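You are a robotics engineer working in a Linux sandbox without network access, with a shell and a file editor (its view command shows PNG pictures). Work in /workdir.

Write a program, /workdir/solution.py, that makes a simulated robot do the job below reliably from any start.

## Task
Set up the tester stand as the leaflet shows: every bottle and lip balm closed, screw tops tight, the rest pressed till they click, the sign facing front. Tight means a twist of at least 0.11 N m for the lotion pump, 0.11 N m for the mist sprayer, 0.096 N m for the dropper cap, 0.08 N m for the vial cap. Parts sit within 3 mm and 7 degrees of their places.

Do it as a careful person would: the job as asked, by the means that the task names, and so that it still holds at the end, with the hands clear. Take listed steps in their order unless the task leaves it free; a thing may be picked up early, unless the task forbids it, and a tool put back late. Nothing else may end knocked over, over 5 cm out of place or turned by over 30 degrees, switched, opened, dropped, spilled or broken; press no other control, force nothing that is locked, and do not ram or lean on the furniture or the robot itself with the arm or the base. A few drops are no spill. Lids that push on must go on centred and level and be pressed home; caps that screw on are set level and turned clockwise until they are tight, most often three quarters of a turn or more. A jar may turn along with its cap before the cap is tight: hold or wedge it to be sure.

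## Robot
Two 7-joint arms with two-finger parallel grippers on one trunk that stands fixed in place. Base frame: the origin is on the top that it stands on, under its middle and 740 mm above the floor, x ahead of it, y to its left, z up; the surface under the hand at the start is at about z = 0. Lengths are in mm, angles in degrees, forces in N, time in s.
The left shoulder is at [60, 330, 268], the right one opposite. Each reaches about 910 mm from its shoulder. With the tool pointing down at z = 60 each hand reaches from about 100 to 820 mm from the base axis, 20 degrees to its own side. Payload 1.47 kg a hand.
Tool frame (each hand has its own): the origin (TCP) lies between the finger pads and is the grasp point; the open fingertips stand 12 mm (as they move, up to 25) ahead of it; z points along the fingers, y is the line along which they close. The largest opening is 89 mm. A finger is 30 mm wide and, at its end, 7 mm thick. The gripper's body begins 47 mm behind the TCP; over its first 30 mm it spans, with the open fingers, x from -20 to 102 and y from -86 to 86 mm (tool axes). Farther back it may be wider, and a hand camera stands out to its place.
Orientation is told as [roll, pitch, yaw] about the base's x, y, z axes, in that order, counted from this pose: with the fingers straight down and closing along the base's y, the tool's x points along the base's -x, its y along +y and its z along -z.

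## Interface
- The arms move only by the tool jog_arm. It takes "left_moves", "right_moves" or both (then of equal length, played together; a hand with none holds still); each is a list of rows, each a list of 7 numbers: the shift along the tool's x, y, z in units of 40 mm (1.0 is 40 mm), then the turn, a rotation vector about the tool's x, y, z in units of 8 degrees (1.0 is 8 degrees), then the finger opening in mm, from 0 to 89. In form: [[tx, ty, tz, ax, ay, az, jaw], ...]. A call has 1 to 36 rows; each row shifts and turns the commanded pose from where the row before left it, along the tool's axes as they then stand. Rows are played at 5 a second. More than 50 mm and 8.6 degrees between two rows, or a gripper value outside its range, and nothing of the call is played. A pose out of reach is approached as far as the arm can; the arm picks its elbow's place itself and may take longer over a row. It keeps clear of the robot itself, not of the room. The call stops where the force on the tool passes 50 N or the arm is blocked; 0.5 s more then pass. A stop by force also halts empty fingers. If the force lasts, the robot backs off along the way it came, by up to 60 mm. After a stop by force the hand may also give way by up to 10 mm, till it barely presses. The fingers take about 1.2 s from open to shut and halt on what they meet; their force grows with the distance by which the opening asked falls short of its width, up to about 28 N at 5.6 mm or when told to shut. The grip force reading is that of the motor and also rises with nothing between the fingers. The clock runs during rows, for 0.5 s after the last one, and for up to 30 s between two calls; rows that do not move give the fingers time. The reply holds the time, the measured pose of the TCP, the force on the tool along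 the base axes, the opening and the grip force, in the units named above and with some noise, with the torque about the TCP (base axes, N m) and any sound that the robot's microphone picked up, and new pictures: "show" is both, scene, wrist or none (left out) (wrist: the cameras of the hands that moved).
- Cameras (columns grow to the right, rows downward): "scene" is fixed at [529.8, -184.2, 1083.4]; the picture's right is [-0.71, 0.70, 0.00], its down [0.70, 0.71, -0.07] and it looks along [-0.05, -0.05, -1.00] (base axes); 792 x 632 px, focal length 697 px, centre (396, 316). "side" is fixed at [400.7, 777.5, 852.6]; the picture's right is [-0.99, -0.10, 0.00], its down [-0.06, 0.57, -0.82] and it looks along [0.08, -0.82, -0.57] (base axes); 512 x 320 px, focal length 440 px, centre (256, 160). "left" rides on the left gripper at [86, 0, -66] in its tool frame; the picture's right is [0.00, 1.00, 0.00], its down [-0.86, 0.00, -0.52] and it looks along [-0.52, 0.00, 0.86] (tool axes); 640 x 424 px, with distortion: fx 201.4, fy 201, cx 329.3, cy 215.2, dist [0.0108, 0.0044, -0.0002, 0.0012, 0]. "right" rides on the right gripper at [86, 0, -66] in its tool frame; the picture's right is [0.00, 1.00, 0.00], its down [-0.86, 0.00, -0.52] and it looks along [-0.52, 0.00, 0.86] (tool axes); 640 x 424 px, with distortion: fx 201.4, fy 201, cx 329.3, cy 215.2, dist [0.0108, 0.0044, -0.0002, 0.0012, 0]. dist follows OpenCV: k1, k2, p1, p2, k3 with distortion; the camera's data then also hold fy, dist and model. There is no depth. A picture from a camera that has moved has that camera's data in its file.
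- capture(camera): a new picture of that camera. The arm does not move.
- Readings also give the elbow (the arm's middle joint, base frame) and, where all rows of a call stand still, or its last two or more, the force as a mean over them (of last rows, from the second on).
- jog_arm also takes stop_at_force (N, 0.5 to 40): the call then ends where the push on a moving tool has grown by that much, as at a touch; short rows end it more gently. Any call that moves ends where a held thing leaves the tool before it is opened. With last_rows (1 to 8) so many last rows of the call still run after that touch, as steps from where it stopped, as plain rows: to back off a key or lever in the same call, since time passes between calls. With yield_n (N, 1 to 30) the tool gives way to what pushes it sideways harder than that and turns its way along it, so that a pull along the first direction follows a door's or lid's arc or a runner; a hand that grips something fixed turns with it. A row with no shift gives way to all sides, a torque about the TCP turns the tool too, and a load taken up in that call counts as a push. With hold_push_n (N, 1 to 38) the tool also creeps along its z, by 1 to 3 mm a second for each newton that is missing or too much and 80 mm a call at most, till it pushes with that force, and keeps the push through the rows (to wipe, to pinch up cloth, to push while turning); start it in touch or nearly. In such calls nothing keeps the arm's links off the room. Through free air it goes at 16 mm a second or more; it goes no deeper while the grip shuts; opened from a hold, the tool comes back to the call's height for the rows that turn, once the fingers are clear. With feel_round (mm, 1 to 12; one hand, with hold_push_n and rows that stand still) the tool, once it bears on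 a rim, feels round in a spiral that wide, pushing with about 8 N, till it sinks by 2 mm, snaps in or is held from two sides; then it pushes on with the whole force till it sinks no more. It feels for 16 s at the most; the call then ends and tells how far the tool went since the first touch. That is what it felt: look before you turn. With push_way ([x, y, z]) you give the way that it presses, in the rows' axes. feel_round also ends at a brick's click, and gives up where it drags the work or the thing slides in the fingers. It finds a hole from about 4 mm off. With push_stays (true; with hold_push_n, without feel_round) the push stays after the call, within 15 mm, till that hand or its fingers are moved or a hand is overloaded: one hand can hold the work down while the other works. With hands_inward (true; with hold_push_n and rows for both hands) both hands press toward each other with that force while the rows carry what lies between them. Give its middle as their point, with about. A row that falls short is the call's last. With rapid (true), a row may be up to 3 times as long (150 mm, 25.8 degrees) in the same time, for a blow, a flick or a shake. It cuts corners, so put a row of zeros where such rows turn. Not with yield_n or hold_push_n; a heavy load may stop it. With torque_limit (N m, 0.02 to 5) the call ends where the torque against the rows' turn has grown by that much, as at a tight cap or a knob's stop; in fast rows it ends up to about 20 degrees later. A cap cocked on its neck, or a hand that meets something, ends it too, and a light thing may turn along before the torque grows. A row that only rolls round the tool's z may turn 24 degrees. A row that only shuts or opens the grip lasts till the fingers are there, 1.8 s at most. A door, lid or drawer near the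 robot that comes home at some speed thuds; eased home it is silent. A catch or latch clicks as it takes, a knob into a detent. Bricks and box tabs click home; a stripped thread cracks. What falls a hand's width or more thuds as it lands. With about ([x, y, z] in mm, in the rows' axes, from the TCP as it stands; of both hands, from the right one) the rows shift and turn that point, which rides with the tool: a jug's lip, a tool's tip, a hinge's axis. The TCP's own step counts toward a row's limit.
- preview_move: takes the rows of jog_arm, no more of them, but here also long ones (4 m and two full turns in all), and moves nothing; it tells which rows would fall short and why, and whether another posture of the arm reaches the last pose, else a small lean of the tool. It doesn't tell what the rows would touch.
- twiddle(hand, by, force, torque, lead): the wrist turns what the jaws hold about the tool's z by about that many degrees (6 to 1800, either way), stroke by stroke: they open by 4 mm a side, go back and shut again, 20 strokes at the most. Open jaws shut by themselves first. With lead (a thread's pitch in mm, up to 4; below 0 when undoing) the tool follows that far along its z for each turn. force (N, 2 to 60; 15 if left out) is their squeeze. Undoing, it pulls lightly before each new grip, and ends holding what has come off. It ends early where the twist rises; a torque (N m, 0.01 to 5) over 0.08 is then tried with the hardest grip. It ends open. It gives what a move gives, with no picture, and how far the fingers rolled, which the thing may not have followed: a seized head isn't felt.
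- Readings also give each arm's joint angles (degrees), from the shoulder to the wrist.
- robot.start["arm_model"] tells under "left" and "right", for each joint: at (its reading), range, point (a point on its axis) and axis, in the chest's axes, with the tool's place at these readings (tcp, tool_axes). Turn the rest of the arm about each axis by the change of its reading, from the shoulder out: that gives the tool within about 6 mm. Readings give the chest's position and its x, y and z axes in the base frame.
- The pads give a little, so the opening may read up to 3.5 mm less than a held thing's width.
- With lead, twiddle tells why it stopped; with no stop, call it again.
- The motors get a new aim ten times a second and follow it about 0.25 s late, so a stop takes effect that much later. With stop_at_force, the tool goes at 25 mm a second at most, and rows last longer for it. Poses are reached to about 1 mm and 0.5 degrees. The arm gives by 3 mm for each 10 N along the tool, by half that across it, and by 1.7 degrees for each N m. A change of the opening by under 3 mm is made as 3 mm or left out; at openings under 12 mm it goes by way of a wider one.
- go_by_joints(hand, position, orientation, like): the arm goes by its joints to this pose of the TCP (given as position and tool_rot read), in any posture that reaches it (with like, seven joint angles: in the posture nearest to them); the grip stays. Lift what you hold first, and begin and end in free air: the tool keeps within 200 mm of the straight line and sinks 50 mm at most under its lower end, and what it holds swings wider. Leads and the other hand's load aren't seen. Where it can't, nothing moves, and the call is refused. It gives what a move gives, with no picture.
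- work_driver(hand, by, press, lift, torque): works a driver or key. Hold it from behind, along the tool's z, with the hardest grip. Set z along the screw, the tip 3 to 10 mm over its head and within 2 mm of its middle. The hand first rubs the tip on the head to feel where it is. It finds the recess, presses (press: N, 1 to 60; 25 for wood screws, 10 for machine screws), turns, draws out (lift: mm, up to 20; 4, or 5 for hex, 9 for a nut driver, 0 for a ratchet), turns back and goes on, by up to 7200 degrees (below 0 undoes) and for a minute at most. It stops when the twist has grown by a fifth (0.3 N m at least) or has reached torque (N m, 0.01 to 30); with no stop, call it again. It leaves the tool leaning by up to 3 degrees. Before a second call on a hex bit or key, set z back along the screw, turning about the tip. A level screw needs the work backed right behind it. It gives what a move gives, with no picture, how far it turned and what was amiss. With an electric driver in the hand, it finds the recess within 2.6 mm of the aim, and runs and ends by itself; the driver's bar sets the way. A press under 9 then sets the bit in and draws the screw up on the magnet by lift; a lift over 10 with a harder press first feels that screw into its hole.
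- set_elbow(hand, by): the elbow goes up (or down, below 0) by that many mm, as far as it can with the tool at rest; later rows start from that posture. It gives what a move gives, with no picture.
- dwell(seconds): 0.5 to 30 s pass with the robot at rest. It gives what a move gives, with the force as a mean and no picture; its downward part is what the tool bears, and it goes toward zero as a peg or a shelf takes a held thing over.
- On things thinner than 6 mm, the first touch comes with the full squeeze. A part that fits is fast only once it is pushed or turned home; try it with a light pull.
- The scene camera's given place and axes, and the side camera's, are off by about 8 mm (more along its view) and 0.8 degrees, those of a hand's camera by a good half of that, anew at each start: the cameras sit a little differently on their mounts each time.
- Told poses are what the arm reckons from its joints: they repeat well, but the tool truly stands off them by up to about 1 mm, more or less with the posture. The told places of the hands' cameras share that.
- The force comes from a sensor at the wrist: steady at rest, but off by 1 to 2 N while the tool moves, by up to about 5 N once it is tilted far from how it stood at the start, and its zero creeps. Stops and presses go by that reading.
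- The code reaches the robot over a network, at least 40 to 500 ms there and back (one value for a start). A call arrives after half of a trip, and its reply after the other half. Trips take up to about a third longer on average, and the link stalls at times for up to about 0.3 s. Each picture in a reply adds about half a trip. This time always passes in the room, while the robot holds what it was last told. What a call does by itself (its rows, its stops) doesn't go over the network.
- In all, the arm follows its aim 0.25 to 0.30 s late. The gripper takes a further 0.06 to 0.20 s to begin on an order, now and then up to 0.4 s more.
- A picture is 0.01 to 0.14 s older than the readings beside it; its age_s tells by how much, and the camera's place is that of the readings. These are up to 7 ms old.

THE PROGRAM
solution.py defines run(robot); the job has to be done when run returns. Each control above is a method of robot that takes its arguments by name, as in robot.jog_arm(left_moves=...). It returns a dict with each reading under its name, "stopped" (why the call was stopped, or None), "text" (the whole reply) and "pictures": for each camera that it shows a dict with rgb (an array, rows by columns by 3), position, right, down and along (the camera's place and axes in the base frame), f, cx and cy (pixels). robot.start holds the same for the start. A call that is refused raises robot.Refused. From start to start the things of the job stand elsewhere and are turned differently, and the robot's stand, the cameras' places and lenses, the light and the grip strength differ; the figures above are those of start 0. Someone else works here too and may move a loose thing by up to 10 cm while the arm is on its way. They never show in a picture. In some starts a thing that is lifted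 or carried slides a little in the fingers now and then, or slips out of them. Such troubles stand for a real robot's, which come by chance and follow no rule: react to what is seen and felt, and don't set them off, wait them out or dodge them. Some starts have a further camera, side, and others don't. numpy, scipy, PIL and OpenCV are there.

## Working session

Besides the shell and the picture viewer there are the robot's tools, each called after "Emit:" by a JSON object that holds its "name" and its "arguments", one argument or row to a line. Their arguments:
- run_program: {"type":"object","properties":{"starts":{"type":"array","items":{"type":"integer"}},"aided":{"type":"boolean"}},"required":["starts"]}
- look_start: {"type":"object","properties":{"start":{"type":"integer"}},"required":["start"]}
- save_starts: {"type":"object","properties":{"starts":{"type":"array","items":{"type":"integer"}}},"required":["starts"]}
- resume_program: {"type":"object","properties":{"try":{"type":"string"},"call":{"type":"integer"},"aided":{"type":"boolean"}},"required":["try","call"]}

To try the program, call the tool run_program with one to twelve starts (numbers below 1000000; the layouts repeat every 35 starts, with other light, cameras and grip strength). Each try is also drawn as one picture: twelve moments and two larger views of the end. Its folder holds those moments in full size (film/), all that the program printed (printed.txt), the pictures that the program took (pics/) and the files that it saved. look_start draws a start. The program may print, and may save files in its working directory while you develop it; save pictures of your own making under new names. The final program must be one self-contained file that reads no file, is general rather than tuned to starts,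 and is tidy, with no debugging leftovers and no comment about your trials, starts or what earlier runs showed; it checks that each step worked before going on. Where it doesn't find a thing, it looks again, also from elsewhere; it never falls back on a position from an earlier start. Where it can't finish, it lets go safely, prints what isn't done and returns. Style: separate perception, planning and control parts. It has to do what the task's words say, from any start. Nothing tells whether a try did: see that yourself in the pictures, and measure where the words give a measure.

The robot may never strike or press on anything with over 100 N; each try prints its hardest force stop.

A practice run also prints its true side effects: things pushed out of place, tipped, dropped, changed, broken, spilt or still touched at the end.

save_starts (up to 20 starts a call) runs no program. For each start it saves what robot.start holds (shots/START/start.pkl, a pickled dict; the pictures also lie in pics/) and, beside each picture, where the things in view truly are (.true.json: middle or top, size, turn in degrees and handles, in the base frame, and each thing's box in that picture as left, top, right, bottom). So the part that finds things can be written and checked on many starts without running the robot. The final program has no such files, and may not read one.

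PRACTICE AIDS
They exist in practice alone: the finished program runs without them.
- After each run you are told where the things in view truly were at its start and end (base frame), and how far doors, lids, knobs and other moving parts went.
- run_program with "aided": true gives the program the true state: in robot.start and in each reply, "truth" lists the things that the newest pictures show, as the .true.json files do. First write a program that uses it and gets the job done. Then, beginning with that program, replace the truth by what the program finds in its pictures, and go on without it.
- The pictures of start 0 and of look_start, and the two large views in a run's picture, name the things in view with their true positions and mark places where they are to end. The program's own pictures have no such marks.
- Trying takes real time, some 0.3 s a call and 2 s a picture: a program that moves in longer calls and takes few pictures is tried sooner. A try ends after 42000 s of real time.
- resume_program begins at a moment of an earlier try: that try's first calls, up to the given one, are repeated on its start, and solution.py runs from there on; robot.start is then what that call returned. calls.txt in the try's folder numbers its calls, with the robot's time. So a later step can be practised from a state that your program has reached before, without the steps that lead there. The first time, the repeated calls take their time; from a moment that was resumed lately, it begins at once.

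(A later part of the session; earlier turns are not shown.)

```bash
cd /workdir/dev; sed -n 1,58p src/b_robot.py; sed -n 1,330p src/e_planning.py
```

```text
from a_geometry import *
# ======================================================================================================================
# MODELS: the robot
# ======================================================================================================================

PAD_HALF_WIDTH, PAD_LENGTH, PAD_CORNER = 16.0, 42.0, 3.0
WIDEST = 89.0
SHOULDER = np.array([60.0, 330.0, 268.0])
TRUNK = ((95.0, 200.0), (50.0, 2000.0))           # radius and top of its foot and of its pole
CAMERA_PLACE = np.array([86.0, 0.0, -66.0])
CAMERA_TILT = 31.0                               # tool tilt at which the hand's camera looks straight down


def fingertip(opening):
    """How far the fingertips stand ahead of the TCP."""
    return np.sqrt(55.0 ** 2 - (opening / 2 - 9) ** 2) - 30


@lru_cache(maxsize=None)
def hand_points(opening):
    """Points on the fingers, and on the rest of the hand, in the tool frame."""
    tip, inner = fingertip(opening), opening / 2
    root, knuckle_y, knuckle_z = tip - PAD_LENGTH, 53 + 0.42 * opening, tip - 68 - 0.15 * opening
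    edge, flat = PAD_HALF_WIDTH, PAD_HALF_WIDTH - PAD_CORNER
    finger = np.vstack([box(-edge, edge, inner, inner + 7, root, tip - PAD_CORNER, 7),
                        sheet(-flat, flat, inner, inner + 7, tip, 4),
                        box(-8, 8, inner + 7, inner + 13, root, tip - 8, 7)])
    link = np.vstack([block((-14, 14, inner + 1, inner + 14, root), (-14, 14, 30, knuckle_y - 9, knuckle_z + 9), 10),
                      block((-8, 8, 45, knuckle_y, knuckle_z), (-8, 8, 45, 53, knuckle_z - 25), 10)])
    body = np.vstack([block((-21, 21, -50, 50, -47), (-38, 38, -53, 53, -135), 14),
                      box(-58, -30, -18, 18, -128, -79, 12),
                      block((93, 97, -21, 21, -61), (75, 117, -21, 21, -92), 10),
                      box(75, 80, -21, 21, -80, -72, 10),
                      block((80, 90, -10, 10, -90), (36, 46, -10, 10, -120), 14),
                      lathe([(-200, 46), (-135, 46)], 20)])
    return np.vstack([finger, finger * [1, -1, 1]]), np.vstack([link, link * [1, -1, 1], body])


class Arm:
    """Kinematics of one arm. Joint angles may come in batches."""

    LOW = np.array([-175.0, -116, -175, -3, -175, -95, -175])
    HIGH = np.array([175.0, 118, 175, 181, 175, 178, 175])
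    UPPER, FORE, HAND = np.array([[52.5, 0, 293], [-77.5, 0, 342.5], [-76, 0, 247]])
    FLIP = np.diag([-1.0, -1.0, 1.0])
    ELBOW_BALL, WRIST_BALL, HAND_BALL = 6, 16, 20                  # where these begin in the string of balls

    def __init__(self, side):
        self.side = side
        self.sign = 1 if side == "right" else -1
        self.shoulder = SHOULDER * [1, -self.sign, 1]
        self.refused = []                        # postures that the robot would not go to
        self.in_vain = []                        # tool poses at which a grip has failed

    def chain(self, joints):
        """Axes of the seven links, then the places of elbow, wrist and TCP."""
        links = []
        for i in range(7):
from d4_judge import *
# ======================================================================================================================
# PLANNING: free space
# ======================================================================================================================


class Room:
    """Height maps of all that a hand or an arm must stay clear of, grown by several margins."""

    CELL, CORNER, SHAPE = 2.0, np.array([-420.0, -1080.0]), (760, 1080)
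    MARGINS = (1.5, 3.0, 5.0, 8.0, 12.0)
    FINGER_COST = np.array([np.inf, 9.0, 4.0, 1.0, 0.3, 0.0])        # by the number of margins that are kept
    BODY_COST = np.array([np.inf, np.inf, 12.0, 4.0, 1.0, 0.0])
    CLOSING_COST = np.array([np.inf, 12.0, 0.0])
    COARSE, ARM_MARGINS = 4, (62.0, 76.0, 95.0)
    ARM_COST = np.array([np.inf, 6.0, 1.5, 0.0])
    NOTHING = -200.0

    def __init__(self, world, parts, others, blanket=NOTHING, handled=""):
        """parts: (name, pose) of the things to keep clear of; others: balls of the arm that stands still;
        blanket: a height to keep above everywhere; handled: a part that the open fingers may come close to."""
        self.world, self.others = world, others
        self.options = {}                        # the free ways to have a grip, as far as they have been worked out
        furniture, ground = self.furniture(world)
        heights = np.maximum(furniture, np.float32(blanket))
        for name, pose in parts:
            if name not in beneath(handled):
                self.paint(heights, carry(pose, KINDS[name].skin(1.6)))
        self.beside = [heights.flatten(), self.grown(heights, self.MARGINS[0], self.CELL).ravel()]
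        for name, pose in parts:
            if name in beneath(handled):
                self.paint(heights, carry(pose, KINDS[name].skin(1.6, 3.0 * (name == handled))))
        coarse = cv2.dilate(heights, np.ones((self.COARSE,) * 2), anchor=(0, 0))[::self.COARSE, ::self.COARSE]
        coarse = np.maximum(coarse, MAT_TOP)
        self.arm_maps = [self.grown(coarse, margin, self.CELL * self.COARSE).ravel() for margin in self.ARM_MARGINS]
        for side in (-1, 1):
            self.paint(heights, lathe([(330, 66)], 1.6) + SHOULDER * [1, side, 0])
        self.maps = [np.maximum(self.grown(heights, margin, self.CELL), ground).ravel() for margin in self.MARGINS]

    _furniture = {}

    @classmethod
    def furniture(cls, world):
        """The heights of what stands fixed, and those down to which a finger may come on the mat and on the bench."""
        key = np.round(world.stand, 1).tobytes(), np.asarray(world.leaflet, float).tobytes()
        if key not in cls._furniture:
            cells = cls.CORNER + cls.CELL * (np.indices(cls.SHAPE, np.float32).transpose(1, 2, 0) + 0.5)
            heights = np.full(cls.SHAPE, cls.NOTHING, np.float32)
            heights[(cells - world.stand[:2, 3]) @ world.stand[:2, 1] > WALL] = 2000
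            for radius, top in TRUNK:
                heights[np.linalg.norm(cells, axis=2) < radius] = top
            ends = (-STAND_HALF_LENGTH, STAND_HALF_LENGTH)
            cls.paint(heights, carry(world.stand, sheet(*ends, -STAND_HALF_DEPTH, STAND_STEP, LOW_TOP, 1.4)))
            cls.paint(heights, carry(world.stand, sheet(*ends, STAND_STEP, STAND_HALF_DEPTH, HIGH_TOP, 1.4)))
            for x, y, radius, _, top in POSTS:
                cls.paint(heights, carry(world.stand, lathe([(top, radius)], 1.4) + [x, y, 0]))
            board = sheet(-LEAFLET_WIDTH / 2 - 5, LEAFLET_WIDTH / 2 + 5, -5, LEAFLET_HEIGHT + 60, 8, 1.4)
            board = board @ turn(0, LEAFLET_SLOPE).T
            board[:, 2] = np.minimum(board[:, 2], LEAFLET_HEIGHT * np.sin(np.radians(LEAFLET_SLOPE)) + 10)
            if world.leaflet is not None:
                cls.paint(heights, carry(world.leaflet, board))
            on_mat = outside((cells - world.stand[:2, 3]) @ world.stand[:2, :2], MAT) < 2
            cls._furniture = {key: (heights, np.float32(world.stand[2, 3] + MAT_TOP * on_mat + 0.5))}
        return cls._furniture[key]

    @classmethod
    def cells(cls, points, coarse=1):
        rows, columns = cls.SHAPE[0] // coarse, cls.SHAPE[1] // coarse
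        i = ((points[..., 0] - np.float32(cls.CORNER[0])) / (cls.CELL * coarse)).astype(np.int32).clip(0, rows - 1)
        j = ((points[..., 1] - np.float32(cls.CORNER[1])) / (cls.CELL * coarse)).astype(np.int32).clip(0, columns - 1)
        return i * columns + j

    @classmethod
    def paint(cls, heights, points):
        np.maximum.at(heights.ravel(), cls.cells(points), points[:, 2].astype(np.float32))

    @staticmethod
    def grown(heights, margin, cell):
        layers = []
        for across, above in ((1.0, 0.55), (0.75, 1.0)):
            radius = across * margin / cell
            grid = np.arange(-int(radius + 0.3), int(radius + 0.3) + 1)
            disc = (np.hypot(*np.meshgrid(grid, grid)) <= radius + 0.3).astype(np.uint8)
            layers.append(cv2.dilate(heights, disc) + np.float32(above * margin))
        return np.maximum(*layers)

    def kept(self, points, maps, coarse=1):
        """For each set of points, how many of the margins all of them keep."""
        cells, heights = self.cells(points, coarse), points[..., 2]
        count, doubtful = np.full(len(points), len(maps)), np.arange(len(points))
        for layer in maps[::-1]:
            doubtful = doubtful[(heights[doubtful] < layer[cells[doubtful]]).any(1)]
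            count[doubtful] -= 1
        return count

    def top_near(self, point):
        """The height of the highest thing within a hand's width of a point."""
        return self.arm_maps[0][self.cells(point, self.COARSE)] - self.ARM_MARGINS[0]

    def hand_cost(self, poses, opening):
        """How tight the hand stands at each of these poses; infinite where it would touch."""
        fingers, body = hand_points(opening)
        poses = poses.astype(np.float32)
        cost = self.FINGER_COST[self.kept(carry(poses, fingers), self.maps)]
        free = np.flatnonzero(np.isfinite(cost))
        points = carry(poses[free], body)
        cost[free] += self.BODY_COST[self.kept(points, self.maps)]
        cost[free[points[..., 2].min(1, initial=np.inf) < self.world.stand[2, 3] + MAT_TOP + 7]] = np.inf
        return cost

    def closing_cost(self, poses, width):
        """For each pose, how likely the fingers are to catch a neighbour of the handled part as they close on it."""
        points = carry(poses.astype(np.float32), np.vstack(hand_points(round(width))))
        return self.CLOSING_COST[self.kept(points, self.beside)]

    def fits(self, pose, opening):
        return np.isfinite(self.hand_cost(pose[None], opening)[0])

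    def arm_cost(self, arm, joints):
        """How awkward each posture is; infinite where the arm would touch the room, itself or the other arm."""
        balls, slack = arm.balls(joints).astype(np.float32), arm.slack(joints)
        elbow, wrist, hand = arm.ELBOW_BALL, arm.WRIST_BALL, arm.HAND_BALL
        cost = self.ARM_COST[self.kept(balls[:, 1:hand], self.arm_maps, self.COARSE)]
        cost += 0.25 * beyond(slack, 15, np.inf) + 0.15 * beyond(joints[:, 3], 50, 150)
        cost += 0.05 * beyond(joints[:, 4], -90, 90) + 0.08 * beyond(joints[:, 5], 5, 110)
        cost += 0.01 * beyond(balls[:, wrist, 2] - balls[:, elbow, 2], -np.inf, 0)
        cost += 0.02 * beyond(balls[:, elbow, 2], 420, np.inf)
        sine, cosine = np.sin(np.radians(joints)), np.cos(np.radians(joints))
        from_singular = np.hypot(sine[:, [1, 5]], cosine[:, [2, 4]])
        cost += 10 * beyond(from_singular, 0.5, np.inf).sum(1)
        own = np.minimum(nearest(balls[:, hand:], balls[:, :wrist]), nearest(balls[:, wrist:], balls[:, :elbow]))
        cost += 0.2 * beyond(own, 148, np.inf)
        from_pillar = balls[:, -2] - arm.shoulder
        cost += 0.6 * beyond(np.linalg.norm(np.maximum(from_pillar, [-np.inf, -np.inf, 0]), axis=1), 160, np.inf)
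        folded = (joints[:, 3] < 32) | (joints[:, 3] > 165) | (joints[:, 5] > 128) | (own < 132)
        cost[(slack < 4) | folded | (nearest(balls, self.others[None]) < 145)] = np.inf
        for posture in arm.refused:
            likeness = np.abs(joints - posture).max(1)
            cost += np.where(likeness < 8, np.inf, 12.0 * (likeness < 25))
        return cost

    def clears(self, poses, load):
        """For each pose, whether a load (points in the tool frame) stays above everything."""
        return self.kept(carry(poses.astype(np.float32), load), self.maps) > 1

    def roomy(self, poses, opening, load):
        """For each pose, whether the hand and its load (points in the tool frame) are well clear of everything."""
        points = carry(poses.astype(np.float32), np.vstack([*hand_points(opening), load]))
        floor = np.maximum(self.maps[-1][self.cells(points)], self.world.stand[2, 3] + MAT_TOP + 12)
        return (points[..., 2] > floor).all(1)

    def passable(self, arm, joints, opening, load, ends):
        """Whether arm, hand and load are well clear in all these postures; near the two ends, just clear will do."""
        if not np.isfinite(self.arm_cost(arm, joints)).all():
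            return False
        poses = arm.tool(joints)
        tight = poses[~self.roomy(poses, opening, load)]
        near = np.linalg.norm(tight[:, None, :3, 3] - ends, axis=2).min(1) < 50
        return near.all() and np.isfinite(self.hand_cost(tight, opening)).all() and self.clears(tight, load).all()


# ======================================================================================================================
# PLANNING: ways through free air
# ======================================================================================================================

NO_LOAD = np.zeros((0, 3))


def swing_samples(arm, start, end, spacing):
    """Postures along a swing of the joints, so many that the hand moves by about spacing mm between two."""
    marks = arm.balls(np.linspace(start, end, 13))[:, arm.WRIST_BALL:]
    return np.linspace(start, end, int(12 * np.linalg.norm(np.diff(marks, axis=0), axis=2).max() / spacing) + 2)


def legs(start, end, span):
    """Splits a swing of the joints into legs of about span degrees, short enough for the robot to take as they are.

    The legs end, if they can, where the arm is not near a singular posture, since the robot may refuse to go there.
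    """
    path = np.linspace(start, end, 61)
    stride = int(60 * span / max(np.max(np.abs(end - start) * [1, 1, 1, 1, 1, 1, 0.55]), span))
    regular = (np.abs(path[:, 1]) > 6) & (np.abs(path[:, 5]) > 12)
    stops = [0]
    while stops[-1] + stride < 60:
        ahead = stops[-1] + stride + np.array(sorted(range(-stride // 2, stride // 2), key=abs))
        stops.append(next((i for i in ahead if stops[-1] < i < 60 and regular[i]), ahead[0]))
    return [*path[stops[1:]], end]


def route(arm, room, start, end, opening, load=NO_LOAD):
    """Postures to swing through, from start to end, or None where no way is found.

    Trees of free swings are grown from both ends, through postures that stray farther and farther, till they meet.
    """
    ends = arm.tool(np.array([start, end]))[:, :3, 3]

    def passable(joints):
        return room.passable(arm, joints, opening, load, ends)

    cramped = not passable(start[None])

    def free(a, b):
        samples = swing_samples(arm, a, b, 12)
        samples = samples[min(4 if cramped and a is start else 1, len(samples) - 1):]
        return passable(samples[::-7]) and passable(samples)

    def link(tree, via):
        nearby = sorted(tree[1:], key=lambda path: travel_cost(path[-1], via))[:3]
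        return next((path for path in [tree[0], *nearby] if free(path[-1], via)), None)

    def straightened(way):
        if len(way) < 3:
            return way[1:]
        last = next(i for i in range(len(way) - 1, 0, -1) if i == 1 or free(way[0], way[i]))
        return [way[last], *straightened(way[last:])]

    if free(start, end):
        return [end]
    rng, trees = np.random.default_rng(0), ([[start]], [[end]])
    for count, spread in enumerate(np.r_[np.linspace(8, 50, 200), np.full(1000, 30)]):
        a, b = (tree[rng.integers(len(tree)) * (count > 100)][-1] for tree in trees)
        via = a + rng.uniform(0, 1) * (b - a) + rng.normal(0, spread, 7)
        if passable(via[None]):
            first, last = paths = [link(tree, via) for tree in trees]
            if first and last:
                return straightened([*first, via, *last[::-1]])
            for tree, path in zip(trees, paths):
                tree += [[*path, via]] if path else []
    return None


def can_reach(arm, room, start, pose):
    """Whether the arm stays clear of everything, itself included, while the tool goes straight to a pose."""
    track, kept = arm.follow(start[None], between(arm.tool(start), pose, 6))
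    return kept[0] and np.isfinite(room.arm_cost(arm, track[0, 1::2])).all()


def way_up(arm, room, start, opening, load, least):
    """How far the tool should go straight up to be well clear of everything, as far as the arm can follow."""
    pose, rise = arm.tool(start), 0.0
    while rise < least or rise < 300 and not room.roomy(shifted(pose, UP * rise)[None], opening, load)[0]:
        track, kept = arm.follow(start[None], shifted(pose, UP * (rise + 15))[None])
        start = track[0, -1]
        if not kept[0] or arm.slack(start) < 2 or rise >= 30 and np.isinf(room.arm_cost(arm, start[None])[0]):
            break
        rise += 15
    return rise


@dataclass
class Stroke:
    """A working pose, and the pose straight above from which the hand comes down to it."""

    low: np.ndarray
    high: np.ndarray
    joints: np.ndarray                           # the posture at the high pose
    opening: float
    cost: float


def travel_cost(joints, start):
    change = np.abs(joints - start)
    return 0.012 * change[..., :4].max(-1) + 0.006 * change[..., 4:].max(-1)


def stroke_to(arm, room, low, opening, start, load=NO_LOAD, turn_by=0.0):
    """The best way down to a pose, or None. With turn_by, the tool must also be able to turn that far there."""
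    joints = arm.postures(low)
    cost = room.arm_cost(arm, joints) + travel_cost(joints, start) if len(joints) else np.zeros(0)
    best = np.argsort(cost)[:14]
    joints = joints[best[np.isfinite(cost[best])]]
    if not len(joints):
        return None
    points = carry(low, np.vstack([hand_points(opening)[0], load]))
    rises = max(room.top_near(low[:3, 3]) + 22 - points[:, 2].min(), 50) + np.arange(0, 61, 20)
    rise = rises[room.roomy(shifted(low, UP * rises[:, None]), opening, load).argmax()]
    high = shifted(low, UP * rise)
    track, kept = arm.follow(joints, between(low, high, int(rise / 30) + 1))
    tried = np.concatenate([joints[:, None], track], 1)
    if turn_by:
        more, also = arm.follow(joints, low @ upright(np.zeros(3), steps(0, turn_by, 10)[1:]))
        tried, kept = np.concatenate([tried, more], 1), kept & also
    cost = room.arm_cost(arm, tried.reshape(-1, 7)).reshape(len(joints), -1).max(1) + travel_cost(track[:, -1], start)
    cost += sum(10.0 for pose in arm.in_vain if max(apart(pose, low)) < 25) + np.where(kept, 0, np.inf)
    best = cost.argmin()
    return Stroke(low, high, track[best, -1], opening, cost[best]) if np.isfinite(cost[best]) else None


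def plan_view(arm, room, start, opening, points, sight, distance, screens):
    """The best posture from which the hand's camera sees the points, from about that direction and distance."""
    heading, tilt, far = (a.ravel() for a in np.meshgrid(np.arange(0.0, 360, 15), CAMERA_TILT + np.arange(-36, 50, 12),
                                                         distance * np.array([1, 1.12, 1.3, 1.5, 1.8, 2.2])))
    axes = tool_axes(heading, tilt)
    sights = axes @ turn(1, -CAMERA_TILT)[:, 2]
    eyes = points.mean(0) - far[:, None] * sights
    poses = make_pose(axes, eyes - axes @ CAMERA_PLACE)
    costs = 0.08 * angle_between(sights, sight) + 0.035 * (far - distance)
    clear = np.flatnonzero(room.roomy(poses, opening, NO_LOAD))
    best, limit = None, np.inf
    for i in clear[np.argsort(costs[clear])]:
        if costs[i] > limit - 0.7:
            break
        extra = costs[i] + 10 * screens.hide(eyes[i], points).mean()
        joints = arm.postures(poses[i]) if extra < limit - 0.7 else []
        if len(joints):
            cost = room.arm_cost(arm, joints) + travel_cost(joints, start) + extra
            if cost.min() < limit:
                best, limit = joints[cost.argmin()], cost.min()
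    return best


def plan_rest(arm, room, start, places):
    """The best posture with the hand pointing about down at one of the places."""
    poses = [make_pose(tool_axes(heading, 10.0), place) for place in places for heading in np.arange(0.0, 360, 45)]
    joints = np.vstack([np.zeros((0, 7))] + [arm.postures(pose) for pose in poses])
    cost = room.arm_cost(arm, joints) + travel_cost(joints, start)
    return joints[cost.argmin()] if np.isfinite(cost).any() else None


def plan_peeks(arm, room, start, hover, opening, load, points, screens_at):
    """Two poses near hover, the farther one first, from which the hand's camera sees the points past its load."""
    forward, options = unit(hover[:3, 0] * [1, 1, 0]), []
    for height, ahead in ((h, a) for h in (3, 18, 35, 60) for a in (0, -18, 18, -36, 36)):
        pose = shifted(hover, UP * height + forward * ahead)
        if room.fits(pose, opening) and room.clears(pose[None], load)[0]:
            eye = carry(pose, CAMERA_PLACE)
            hidden = screens_at(pose).hide(eye, points).mean()
            options.append((6 * hidden + 0.015 * np.linalg.norm(eye - points.mean(0)), pose, eye - points.mean(0)))
    pairs = [(a[0] + b[0] + 0.2 * max(20 - angle_between(a[2], b[2]), 0), a[1], b[1])
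             for a in options for b in options if np.linalg.norm(a[2]) >= np.linalg.norm(b[2])]
```

```bash
cd /workdir/dev; sed -n 330,690p src/e_planning.py
```

```text
             for a in options for b in options if np.linalg.norm(a[2]) >= np.linalg.norm(b[2])]
    tightest = np.clip(room.hand_cost(hover[None], opening)[0], 4, 25)
    for _, *poses in sorted(pairs, key=lambda pair: pair[0])[:60]:
        way = np.vstack([between(a, b, 12) for a, b in zip([arm.tool(start), *poses], [*poses, hover])])
        if room.hand_cost(way, opening).max() <= tightest and room.clears(way[:-2], load).all():
            track, kept = arm.follow(start[None], way[3::4])
            if kept[0] and np.isfinite(room.arm_cost(arm, track[0])).all():
                return poses
    return [hover]


# ======================================================================================================================
# PLANNING: grips
# ======================================================================================================================

TILT_RANGE = (-60.0, 100.0)
GAPS = ((9.0, 0.0), (6.0, 0.5), (4.0, 2.0))      # room between each open finger and the part, and its cost
CANTS = (0.0, 12.0, -12.0, 24.0, -24.0)          # by how much the jaws may be out of level, about a lying part's axis


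@dataclass
class Transfer:
    """How one hand takes a part and sets it down."""

    hold: np.ndarray                             # the part's pose in the tool frame
    span: float                                  # its width between the fingers
    pick: Stroke
    place: Stroke
    cost: float


def holding(lean, foot):
    """A part's pose in the tool frame; lean is the tool's tilt while the part is upright."""
    return make_pose(tool_axes(0.0, lean).swapaxes(-1, -2), foot)


@lru_cache(maxsize=None)
def grip_table(kind):
    """All grips on a part's band: lean, the foot's place in the tool frame, and a cost for a short or skewed hold."""
    lean, across, behind = (a.ravel() for a in np.meshgrid(np.arange(-175.0, 181, 5), np.arange(-15.0, 16, 1.5),
                                                           np.arange(-3.0, 30, 1.5)))
    tip, axis = fingertip(kind.width), holding(lean, np.zeros(3))[:, :3, 2]
    foot = np.c_[across, 0 * across, tip - behind] - axis * kind.middle
    levels = steps(*kind.band, 1.0)
    line = foot[:, None] + axis[:, None] * levels[:, None]
    inside = np.minimum(PAD_HALF_WIDTH - np.abs(line[..., 0]), np.minimum(tip - line[..., 2],
                                                                          line[..., 2] - tip + PAD_LENGTH))
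    contact = np.clip(inside / 4, 0, 1).sum(1) / min(len(levels), 18)
    cost = 12 * np.clip(1 - contact, 0, 1) ** 1.5 + 0.04 * np.abs(across) + 0.02 * np.abs(behind - 12)
    stouter = kind.skin(2.0)[kind.skin(2.0)[:, 1] > kind.width / 2 + 0.5]
    x, _, z = carry(holding(lean, foot), stouter[::len(stouter) // 150 + 1]).transpose(2, 0, 1)
    good = (contact > 0.3) & ((np.abs(x) > PAD_HALF_WIDTH + 2) | (z > tip + 2)).all(1)
    return lean[good], foot[good], cost[good]


def ways_to_face(kind, pose):
    """The headings from which level jaws can close on a part, each with how far the part leans that way."""
    slant = angle_between(pose[:3, 2], UP)
    if kind.length:
        return azimuth(pose[:3, 0]) + np.array([0.0, 180.0]), np.zeros(2)
    if slant < 8 or slant > 172:
        return np.arange(0.0, 360, 10), np.full(36, 180.0 * (slant > 90))
    return azimuth(pose[:3, 2]) + np.array([0.0, 180.0]), np.array([slant, -slant])


def tool_at(kind, pose, lean, foot, heading, slant):
    """The tool pose that holds a part, which is at pose, with the given grip."""
    axes = tool_axes(heading, lean - slant)
    middle = kind.middle
    in_tool = foot + holding(lean, foot)[..., :3, 2] * middle
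    return make_pose(axes, carry(pose, UP * middle) - (axes @ in_tool[..., None])[..., 0])


def pad_bottom(poses, opening):
    """The height of the finger pads' lowest point."""
    x, y, z = PAD_HALF_WIDTH - PAD_CORNER, opening / 2 + 6, fingertip(opening) - PAD_CORNER
    corners = [(i * x, j * y, z - back) for i in (-1, 1) for j in (-1, 1) for back in (0, 36)]
    return carry(poses, corners)[..., 2].min(-1) - PAD_CORNER


def usable_grips(kind, stations, variety):
    """The few best grips for each lean that keep the fingers above the given heights at each (pose, height)."""
    lean, foot, cost = grip_table(kind)
    for pose, lowest in stations:
        fits = np.full(len(lean), np.inf)
        for slant in set(ways_to_face(kind, pose)[1]):
            tilt = wrap(lean - slant)
            spare = pad_bottom(tool_at(kind, pose, lean, foot, 0.0, slant), kind.width) - lowest
            able = (tilt >= TILT_RANGE[0]) & (tilt <= TILT_RANGE[1]) & (spare >= 0)
            fits = np.where(able, np.minimum(fits, 0.02 * np.abs(tilt) + 0.5 * np.clip(2 - spare, 0, 2)), fits)
        lean, foot, cost = (a[np.isfinite(fits)] for a in (lean, foot, cost + fits))
    chosen = []
    for value in np.unique(lean):
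        left = np.flatnonzero(lean == value)
        for _ in range(variety):
            if len(left):
                chosen.append(left[cost[left].argmin()])
                left = left[np.linalg.norm(foot[left] - foot[chosen[-1]], axis=1) > 5]
    return [(lean[i], foot[i], cost[i]) for i in sorted(chosen, key=lambda i: cost[i])]


def hand_options(room, kind, pose, lean, foot):
    """(cost, tool pose, opening) for each free way to have this grip on a part at pose, the best first."""
    key = kind, pose.tobytes(), lean, foot.tobytes()
    if key in room.options:
        return room.options[key]
    heading, slant = ways_to_face(kind, pose)
    tilt = wrap(lean - slant)
    able = (tilt >= TILT_RANGE[0]) & (tilt <= TILT_RANGE[1])
    level, options = tool_at(kind, pose, lean, foot, heading[able], slant[able]), []
    openings = [round(kind.width + 2 * gap) for gap, _ in GAPS]
    for cant in CANTS if is_lying(pose) else CANTS[:1]:
        poses = pose @ upright(np.zeros(3), cant) @ np.linalg.inv(pose) @ level
        cost = np.array([room.hand_cost(poses, opening) + extra for opening, (_, extra) in zip(openings, GAPS)])
        free = np.flatnonzero(np.isfinite(cost).any(0))
        cost[:, free] += room.closing_cost(poses[free], kind.width)
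        if cant:
            lowest = [np.minimum(pad_bottom(poses, opening), pad_bottom(poses, kind.width)) for opening in openings]
            cost += np.where(np.array(lowest) > floor_at(room.world, kind, pose), 0.2 * abs(cant), np.inf)
        options += [(cost[g, i], poses[i], openings[g]) for i, g in enumerate(cost.argmin(0)) if cost[g, i] < np.inf]
        if not cant and len(options) == len(level) and all(option[0] < 3 for option in options):
            break
    return room.options.setdefault(key, sorted(options, key=lambda option: option[0]))


def best_stroke(arm, room, options, start, limit=np.inf, **more):
    """The cheapest stroke to one of the options, if it costs less than limit."""
    best = None
    for cost, pose, opening in options:
        if cost >= limit - 0.3:
            break
        stroke = stroke_to(arm, room, pose, opening, start, **more)
        if stroke and stroke.cost + cost < limit:
            best = replace(stroke, cost=stroke.cost + cost)
            limit = best.cost
    return best


def floor_at(world, kind, pose):
    """How low the fingers may come beside a loose part."""
    return world.ground(carry(pose, UP * kind.middle)) + 1.2


def faces_alike(kind, pose, target):
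    return not kind.length or pose[:3, 0] @ target[:3, 0] > 0


def plan_transfer(arm, room, kind, start, source, target, lowest, variety=3):
    """The best way to take a part from source to target, where the fingers may come down to the height lowest."""
    best, stations = None, [(source, floor_at(room.world, kind, source)), (target, lowest)]
    for lean, foot, cost in usable_grips(kind, stations, variety):
        limit = (best.cost - 1.0 if best else np.inf) - cost
        if limit < 2:
            break
        picks = hand_options(room, kind, source, lean, foot)
        places = hand_options(room, kind, target, lean, foot) if picks and picks[0][0] < limit else []
        load = carry(holding(lean, foot), kind.skin(8))
        pick = places and best_stroke(arm, room, picks, start, limit - places[0][0], load=load)
        if pick:
            hold = np.linalg.inv(pick.low) @ source
            facing = [option for option in places if faces_alike(kind, option[1] @ hold, target)]
            place = best_stroke(arm, room, facing, pick.joints, limit - pick.cost, load=load)
            if place:
                best = Transfer(hold, kind.width, pick, place, cost + pick.cost + place.cost)
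    return best


@dataclass(frozen=True)
class StandIn:
    """What a loose part is taken for when it is only moved: itself, itself with another band, or an upright block."""

    kind: Kind
    shape: Kind
    cost: float = 0.0
    askew: float = 0.0                           # the angle from the part's axis to the sides of the block
    VARIETY = 6

    def pose(self, pose):
        if self.shape.length == self.kind.length:
            return pose
        foot = carry(pose, UP * self.kind.height / 2) - UP * self.shape.height / 2
        return upright(foot, azimuth(pose[:3, 2]) + self.askew)

    def is_free(self, room, pose):
        """Whether there is room for the hand to grip it at all."""
        shape, pose = self.shape, self.pose(pose)
        return any(hand_options(room, shape, pose, lean, foot)
                   for lean, foot, _ in usable_grips(shape, [(pose, floor_at(room.world, shape, pose))], self.VARIETY))

    def plan(self, arm, room, start, source, target):
        """The best way to move it from source to target. Only with its own band can it be stood up."""
        if self.cost and not is_lying(target):
            return None
        ends = self.pose(source), self.pose(target)
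        floor = floor_at(room.world, self.shape, ends[1])
        transfer = plan_transfer(arm, room, self.shape, start, *ends, floor, self.VARIETY)
        return transfer and replace(transfer, hold=np.linalg.inv(transfer.pick.low) @ source)


@lru_cache(maxsize=None)
def stand_ins(kind):
    """The stand-ins for a lying part, the best first."""
    found, stoutest = [StandIn(kind, kind)], 2 * max(radius for _, radius in kind.profile)
    for (z0, r0), (z1, r1) in zip(kind.profile, kind.profile[1:]):
        cuts = np.linspace(z0, z1, int((z1 - z0) / 24) + 2).tolist()
        found += [StandIn(kind, replace(kind, band=band), 3.0 if r0 > 4 else 7.0) for band in zip(cuts, cuts[1:])
                  if z1 - z0 > 7 and abs(r1 - r0) < 0.7 and abs(np.mean(band) - kind.middle) > 9]
    for askew in range(15, 180, 15) if kind.short else [90] * (kind.height < 70):
        length, width = 2 * np.abs((kind.skin(2.0)[:, [2, 1]] - [kind.height / 2, 0]) @ turn(2, askew)[:2, :2]).max(0)
        shape = replace(kind, profile=((0, width / 2), (stoutest, width / 2)), length=length,
                        band=(0.25 * stoutest, 0.75 * stoutest))
        found.append(StandIn(kind, shape, 3.0 + 0.15 * abs((askew + 45) % 90 - 45), askew))
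    return sorted(found, key=lambda stand_in: stand_in.cost)


def plan_placing(arm, room, kind, start, hold, target, lowest):
    """The best way down to a target with a part that is already held."""
    lean = np.degrees(np.arctan2(hold[0, 2], -hold[2, 2]))
    options = [(cost, pose, opening) for cost, pose, opening in hand_options(room, kind, target, lean, hold[:3, 3])
               if pad_bottom(pose, kind.width) > lowest and faces_alike(kind, pose @ hold, target)]
    return best_stroke(arm, room, options, start, load=carry(hold, kind.skin(8)))


def resting_place(world, name):
    """Where a part comes to rest when it is set in place, before it is screwed or pressed home."""
    return shifted(world.home(name), UP * KINDS[name].travel)


def entry_depth(kind):
    """How far a part goes down from where its foot is level with the top of what takes it, till it rests."""
    if kind.on:
        return KINDS[kind.on].home[2] + KINDS[kind.on].height - kind.home[2] - kind.travel
    return (HIGH_TOP if kind.home[1] > STAND_STEP else LOW_TOP) - kind.home[2]


def engagement(kind):
    """The last part of that way, on which a close fit is needed."""
    return min(entry_depth(kind) - next((z for z, radius in kind.profile if radius > 4.7), 0), 12.0)


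def plan_setting(arm, room, name, start, source):
    target = resting_place(room.world, name)
    return plan_transfer(arm, room, KINDS[name], start, source, target, target[2, 3] + KINDS[name].reach)


def tool_for(low, hold, target, keep_heading):
    """The tool pose nearest to low that brings a held part to target."""
    if keep_heading:
        return target @ np.linalg.inv(hold)
    axis = (low @ hold)[:3, 2]
    swing = unit(np.cross(axis, target[:3, 2])) * np.radians(angle_between(axis, target[:3, 2]))
    axes = Rotation.from_rotvec(swing).as_matrix() @ low[:3, :3]
    return make_pose(axes, target[:3, 3] - axes @ hold[:3, 3])


# ======================================================================================================================
# PLANNING: screwing, pressing, and moving parts to where they can be taken
# ======================================================================================================================


def pointing_down(fingertips, opening):
    """Tool poses, one for each 10 degrees of heading clockwise, that put the fingertips at a point."""
    return make_pose(tool_axes(np.arange(0.0, -360, -10), 0.0), fingertips + UP * fingertip(opening))


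def plan_turning(arm, room, kind, pose, start):
    """A stroke down to a screw top, and the angle by which the hand is free to turn it in one go."""
    opening = round(kind.width + 9)
    poses = pointing_down(carry(pose, UP * max(kind.band[0] + 3, kind.band[1] - 18)), kind.width)
    cost = room.hand_cost(shifted(poses, -UP * min(kind.travel, 2.0)), opening)
    for arc in (180, 120, 90, 60, 40):
        worst = np.max([np.roll(cost, -k) for k in range(arc // 10 + 1)], 0)
        options = [(worst[i], poses[i], opening) for i in np.argsort(worst) if worst[i] < (9 if arc > 60 else 30)]
        stroke = best_stroke(arm, room, options, start, turn_by=arc)
        if stroke:
            return stroke, arc
    raise Trouble(f"there is no room to turn the {kind.name}")


def stroke_to_any(arm, room, poses, cost, opening, start, purpose):
    """The cheapest stroke to one of the poses."""
    options = [(cost[i], poses[i], opening) for i in np.argsort(cost) if np.isfinite(cost[i])]
    stroke = best_stroke(arm, room, options, start)
    if not stroke:
        raise Trouble(f"there is no room to {purpose}")
    return stroke


def plan_pressing(arm, room, kind, pose, start):
    """A stroke that ends with the shut fingertips on a part's top."""
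    poses = pointing_down(carry(pose, UP * kind.height), 0)
    cost = room.hand_cost(shifted(poses, -UP * kind.travel), 0)
    return stroke_to_any(arm, room, poses, cost, 0, start, f"press the {kind.name}")


def plan_straightening(arm, room, start):
    """A stroke that puts the fingers round the top of the leaning sign, evenly on both sides of its slot."""
    home, opening = room.world.home("sign"), round(2 * sign_lean(room.world) + 15)
    across, heading = (a.ravel() for a in np.meshgrid(steps(-60, 60, 15), azimuth(home[:3, 0]) + np.array([0, 180])))
    poses = make_pose(tool_axes(heading, 0.0), carry(home, np.outer(across, [1, 0, 0]) + UP * KINDS["sign"].height))
    cost = room.hand_cost(poses, opening) + 0.02 * np.abs(across)
    return stroke_to_any(arm, room, poses, cost, opening, start, "straighten the sign")


def room_to_roll(world, name):
    """How far a part that lies on the mat can roll, to the side where that is less, before it drops off the edge."""
    pose, middle, distances = world.parts[name], world.middle(name), steps(0, 100, 2.0)
    way = unit(np.cross(UP, pose[:3, 2])) * distances[:, None]
    off = np.minimum(world.ground(middle + way), world.ground(middle - way)) < world.ground(middle) - 1
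    return distances[off].min(initial=np.inf) if is_lying(pose) else np.inf


def free_spots(world, name, near):
    """Points on the mat with room around them, the roomiest and nearest first."""
    spots = carry(world.stand, sheet(*(MAT + np.array([42, -42, 42, -42])), MAT_TOP, 15))
    stand = sheet(-STAND_HALF_LENGTH, STAND_HALF_LENGTH, -STAND_HALF_DEPTH, STAND_HALF_DEPTH, 0, 12)
    posts = [ring(radius, 0, 6) + [x, y, 0] for x, y, radius, *_ in POSTS]
    things = np.vstack([carry(world.stand, np.vstack([stand, *posts])),
                        *[carry(pose, KINDS[other].skin(12)) for other, pose in world.others(name)]])
    room = np.linalg.norm(spots[:, None, :2] - things[:, :2], axis=2).min(1)
    merit = np.minimum(room, 70) - 0.04 * np.linalg.norm(spots - near, axis=1)
    chosen = []
    for i in np.argsort(-merit):
        if room[i] > 30 and all(np.linalg.norm(spots[i] - other) > 60 for other in chosen):
            chosen.append(spots[i])
    return chosen, things


def ways_to_leave(world, name, spot, things):
    """How a part can be left at a spot: pairs of the pose in which it is let go and that in which it then rests.

    It is left upright if it can stand, or lying clear of other things. A cap that stands upside down is too small to be
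    turned onto its side in one grip; it is let go at a slant from which it sinks there.
    """
    kind, radius = KINDS[name], max(r for _, r in KINDS[name].profile)
    ways = [(upright(spot),) * 2] if kind.profile[0][1] > 8 else []
    slant = 25.0 * (kind.height < 20 and name in world.parts and world.parts[name][2, 2] < -0.95)
    for axis in direction(azimuth(world.stand[:3, 0]) + np.arange(0.0, 360, 45)):
        pose = along(spot + UP * radius - axis * kind.middle, axis)
        skin, slanted = carry(pose, kind.skin(12)), along(pose[:3, 3], direction(azimuth(axis), -slant))
        if nearest(skin[:, :2], things[:, :2]) > 15 and world.ground(skin).min() > spot[2] - 1:
            ways.append((shifted(slanted, UP * kind.height * np.sin(np.radians(slant))), pose))
    return ways


def best_leaving(world, name, near, plan, cost_onward, limit=np.inf):
    """The best plan(pose) that leaves a part at a free spot on the mat, and that pose; None if none is within limit.

    cost_onward(pose) gives the cost of going on from there; it is counted in the plan's cost.
    """
    best = None
    spots, things = free_spots(world, name, near)
    for spot in spots[:7]:
        for pose, resting in ways_to_leave(world, name, spot, things):
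            found = plan(pose)
            cost = found.cost + cost_onward(resting) if found and found.cost < limit - 4 else np.inf
            if cost < limit:
                best, limit = (replace(found, cost=cost), pose), cost
        if best and limit < 22:
            break
    return best
```

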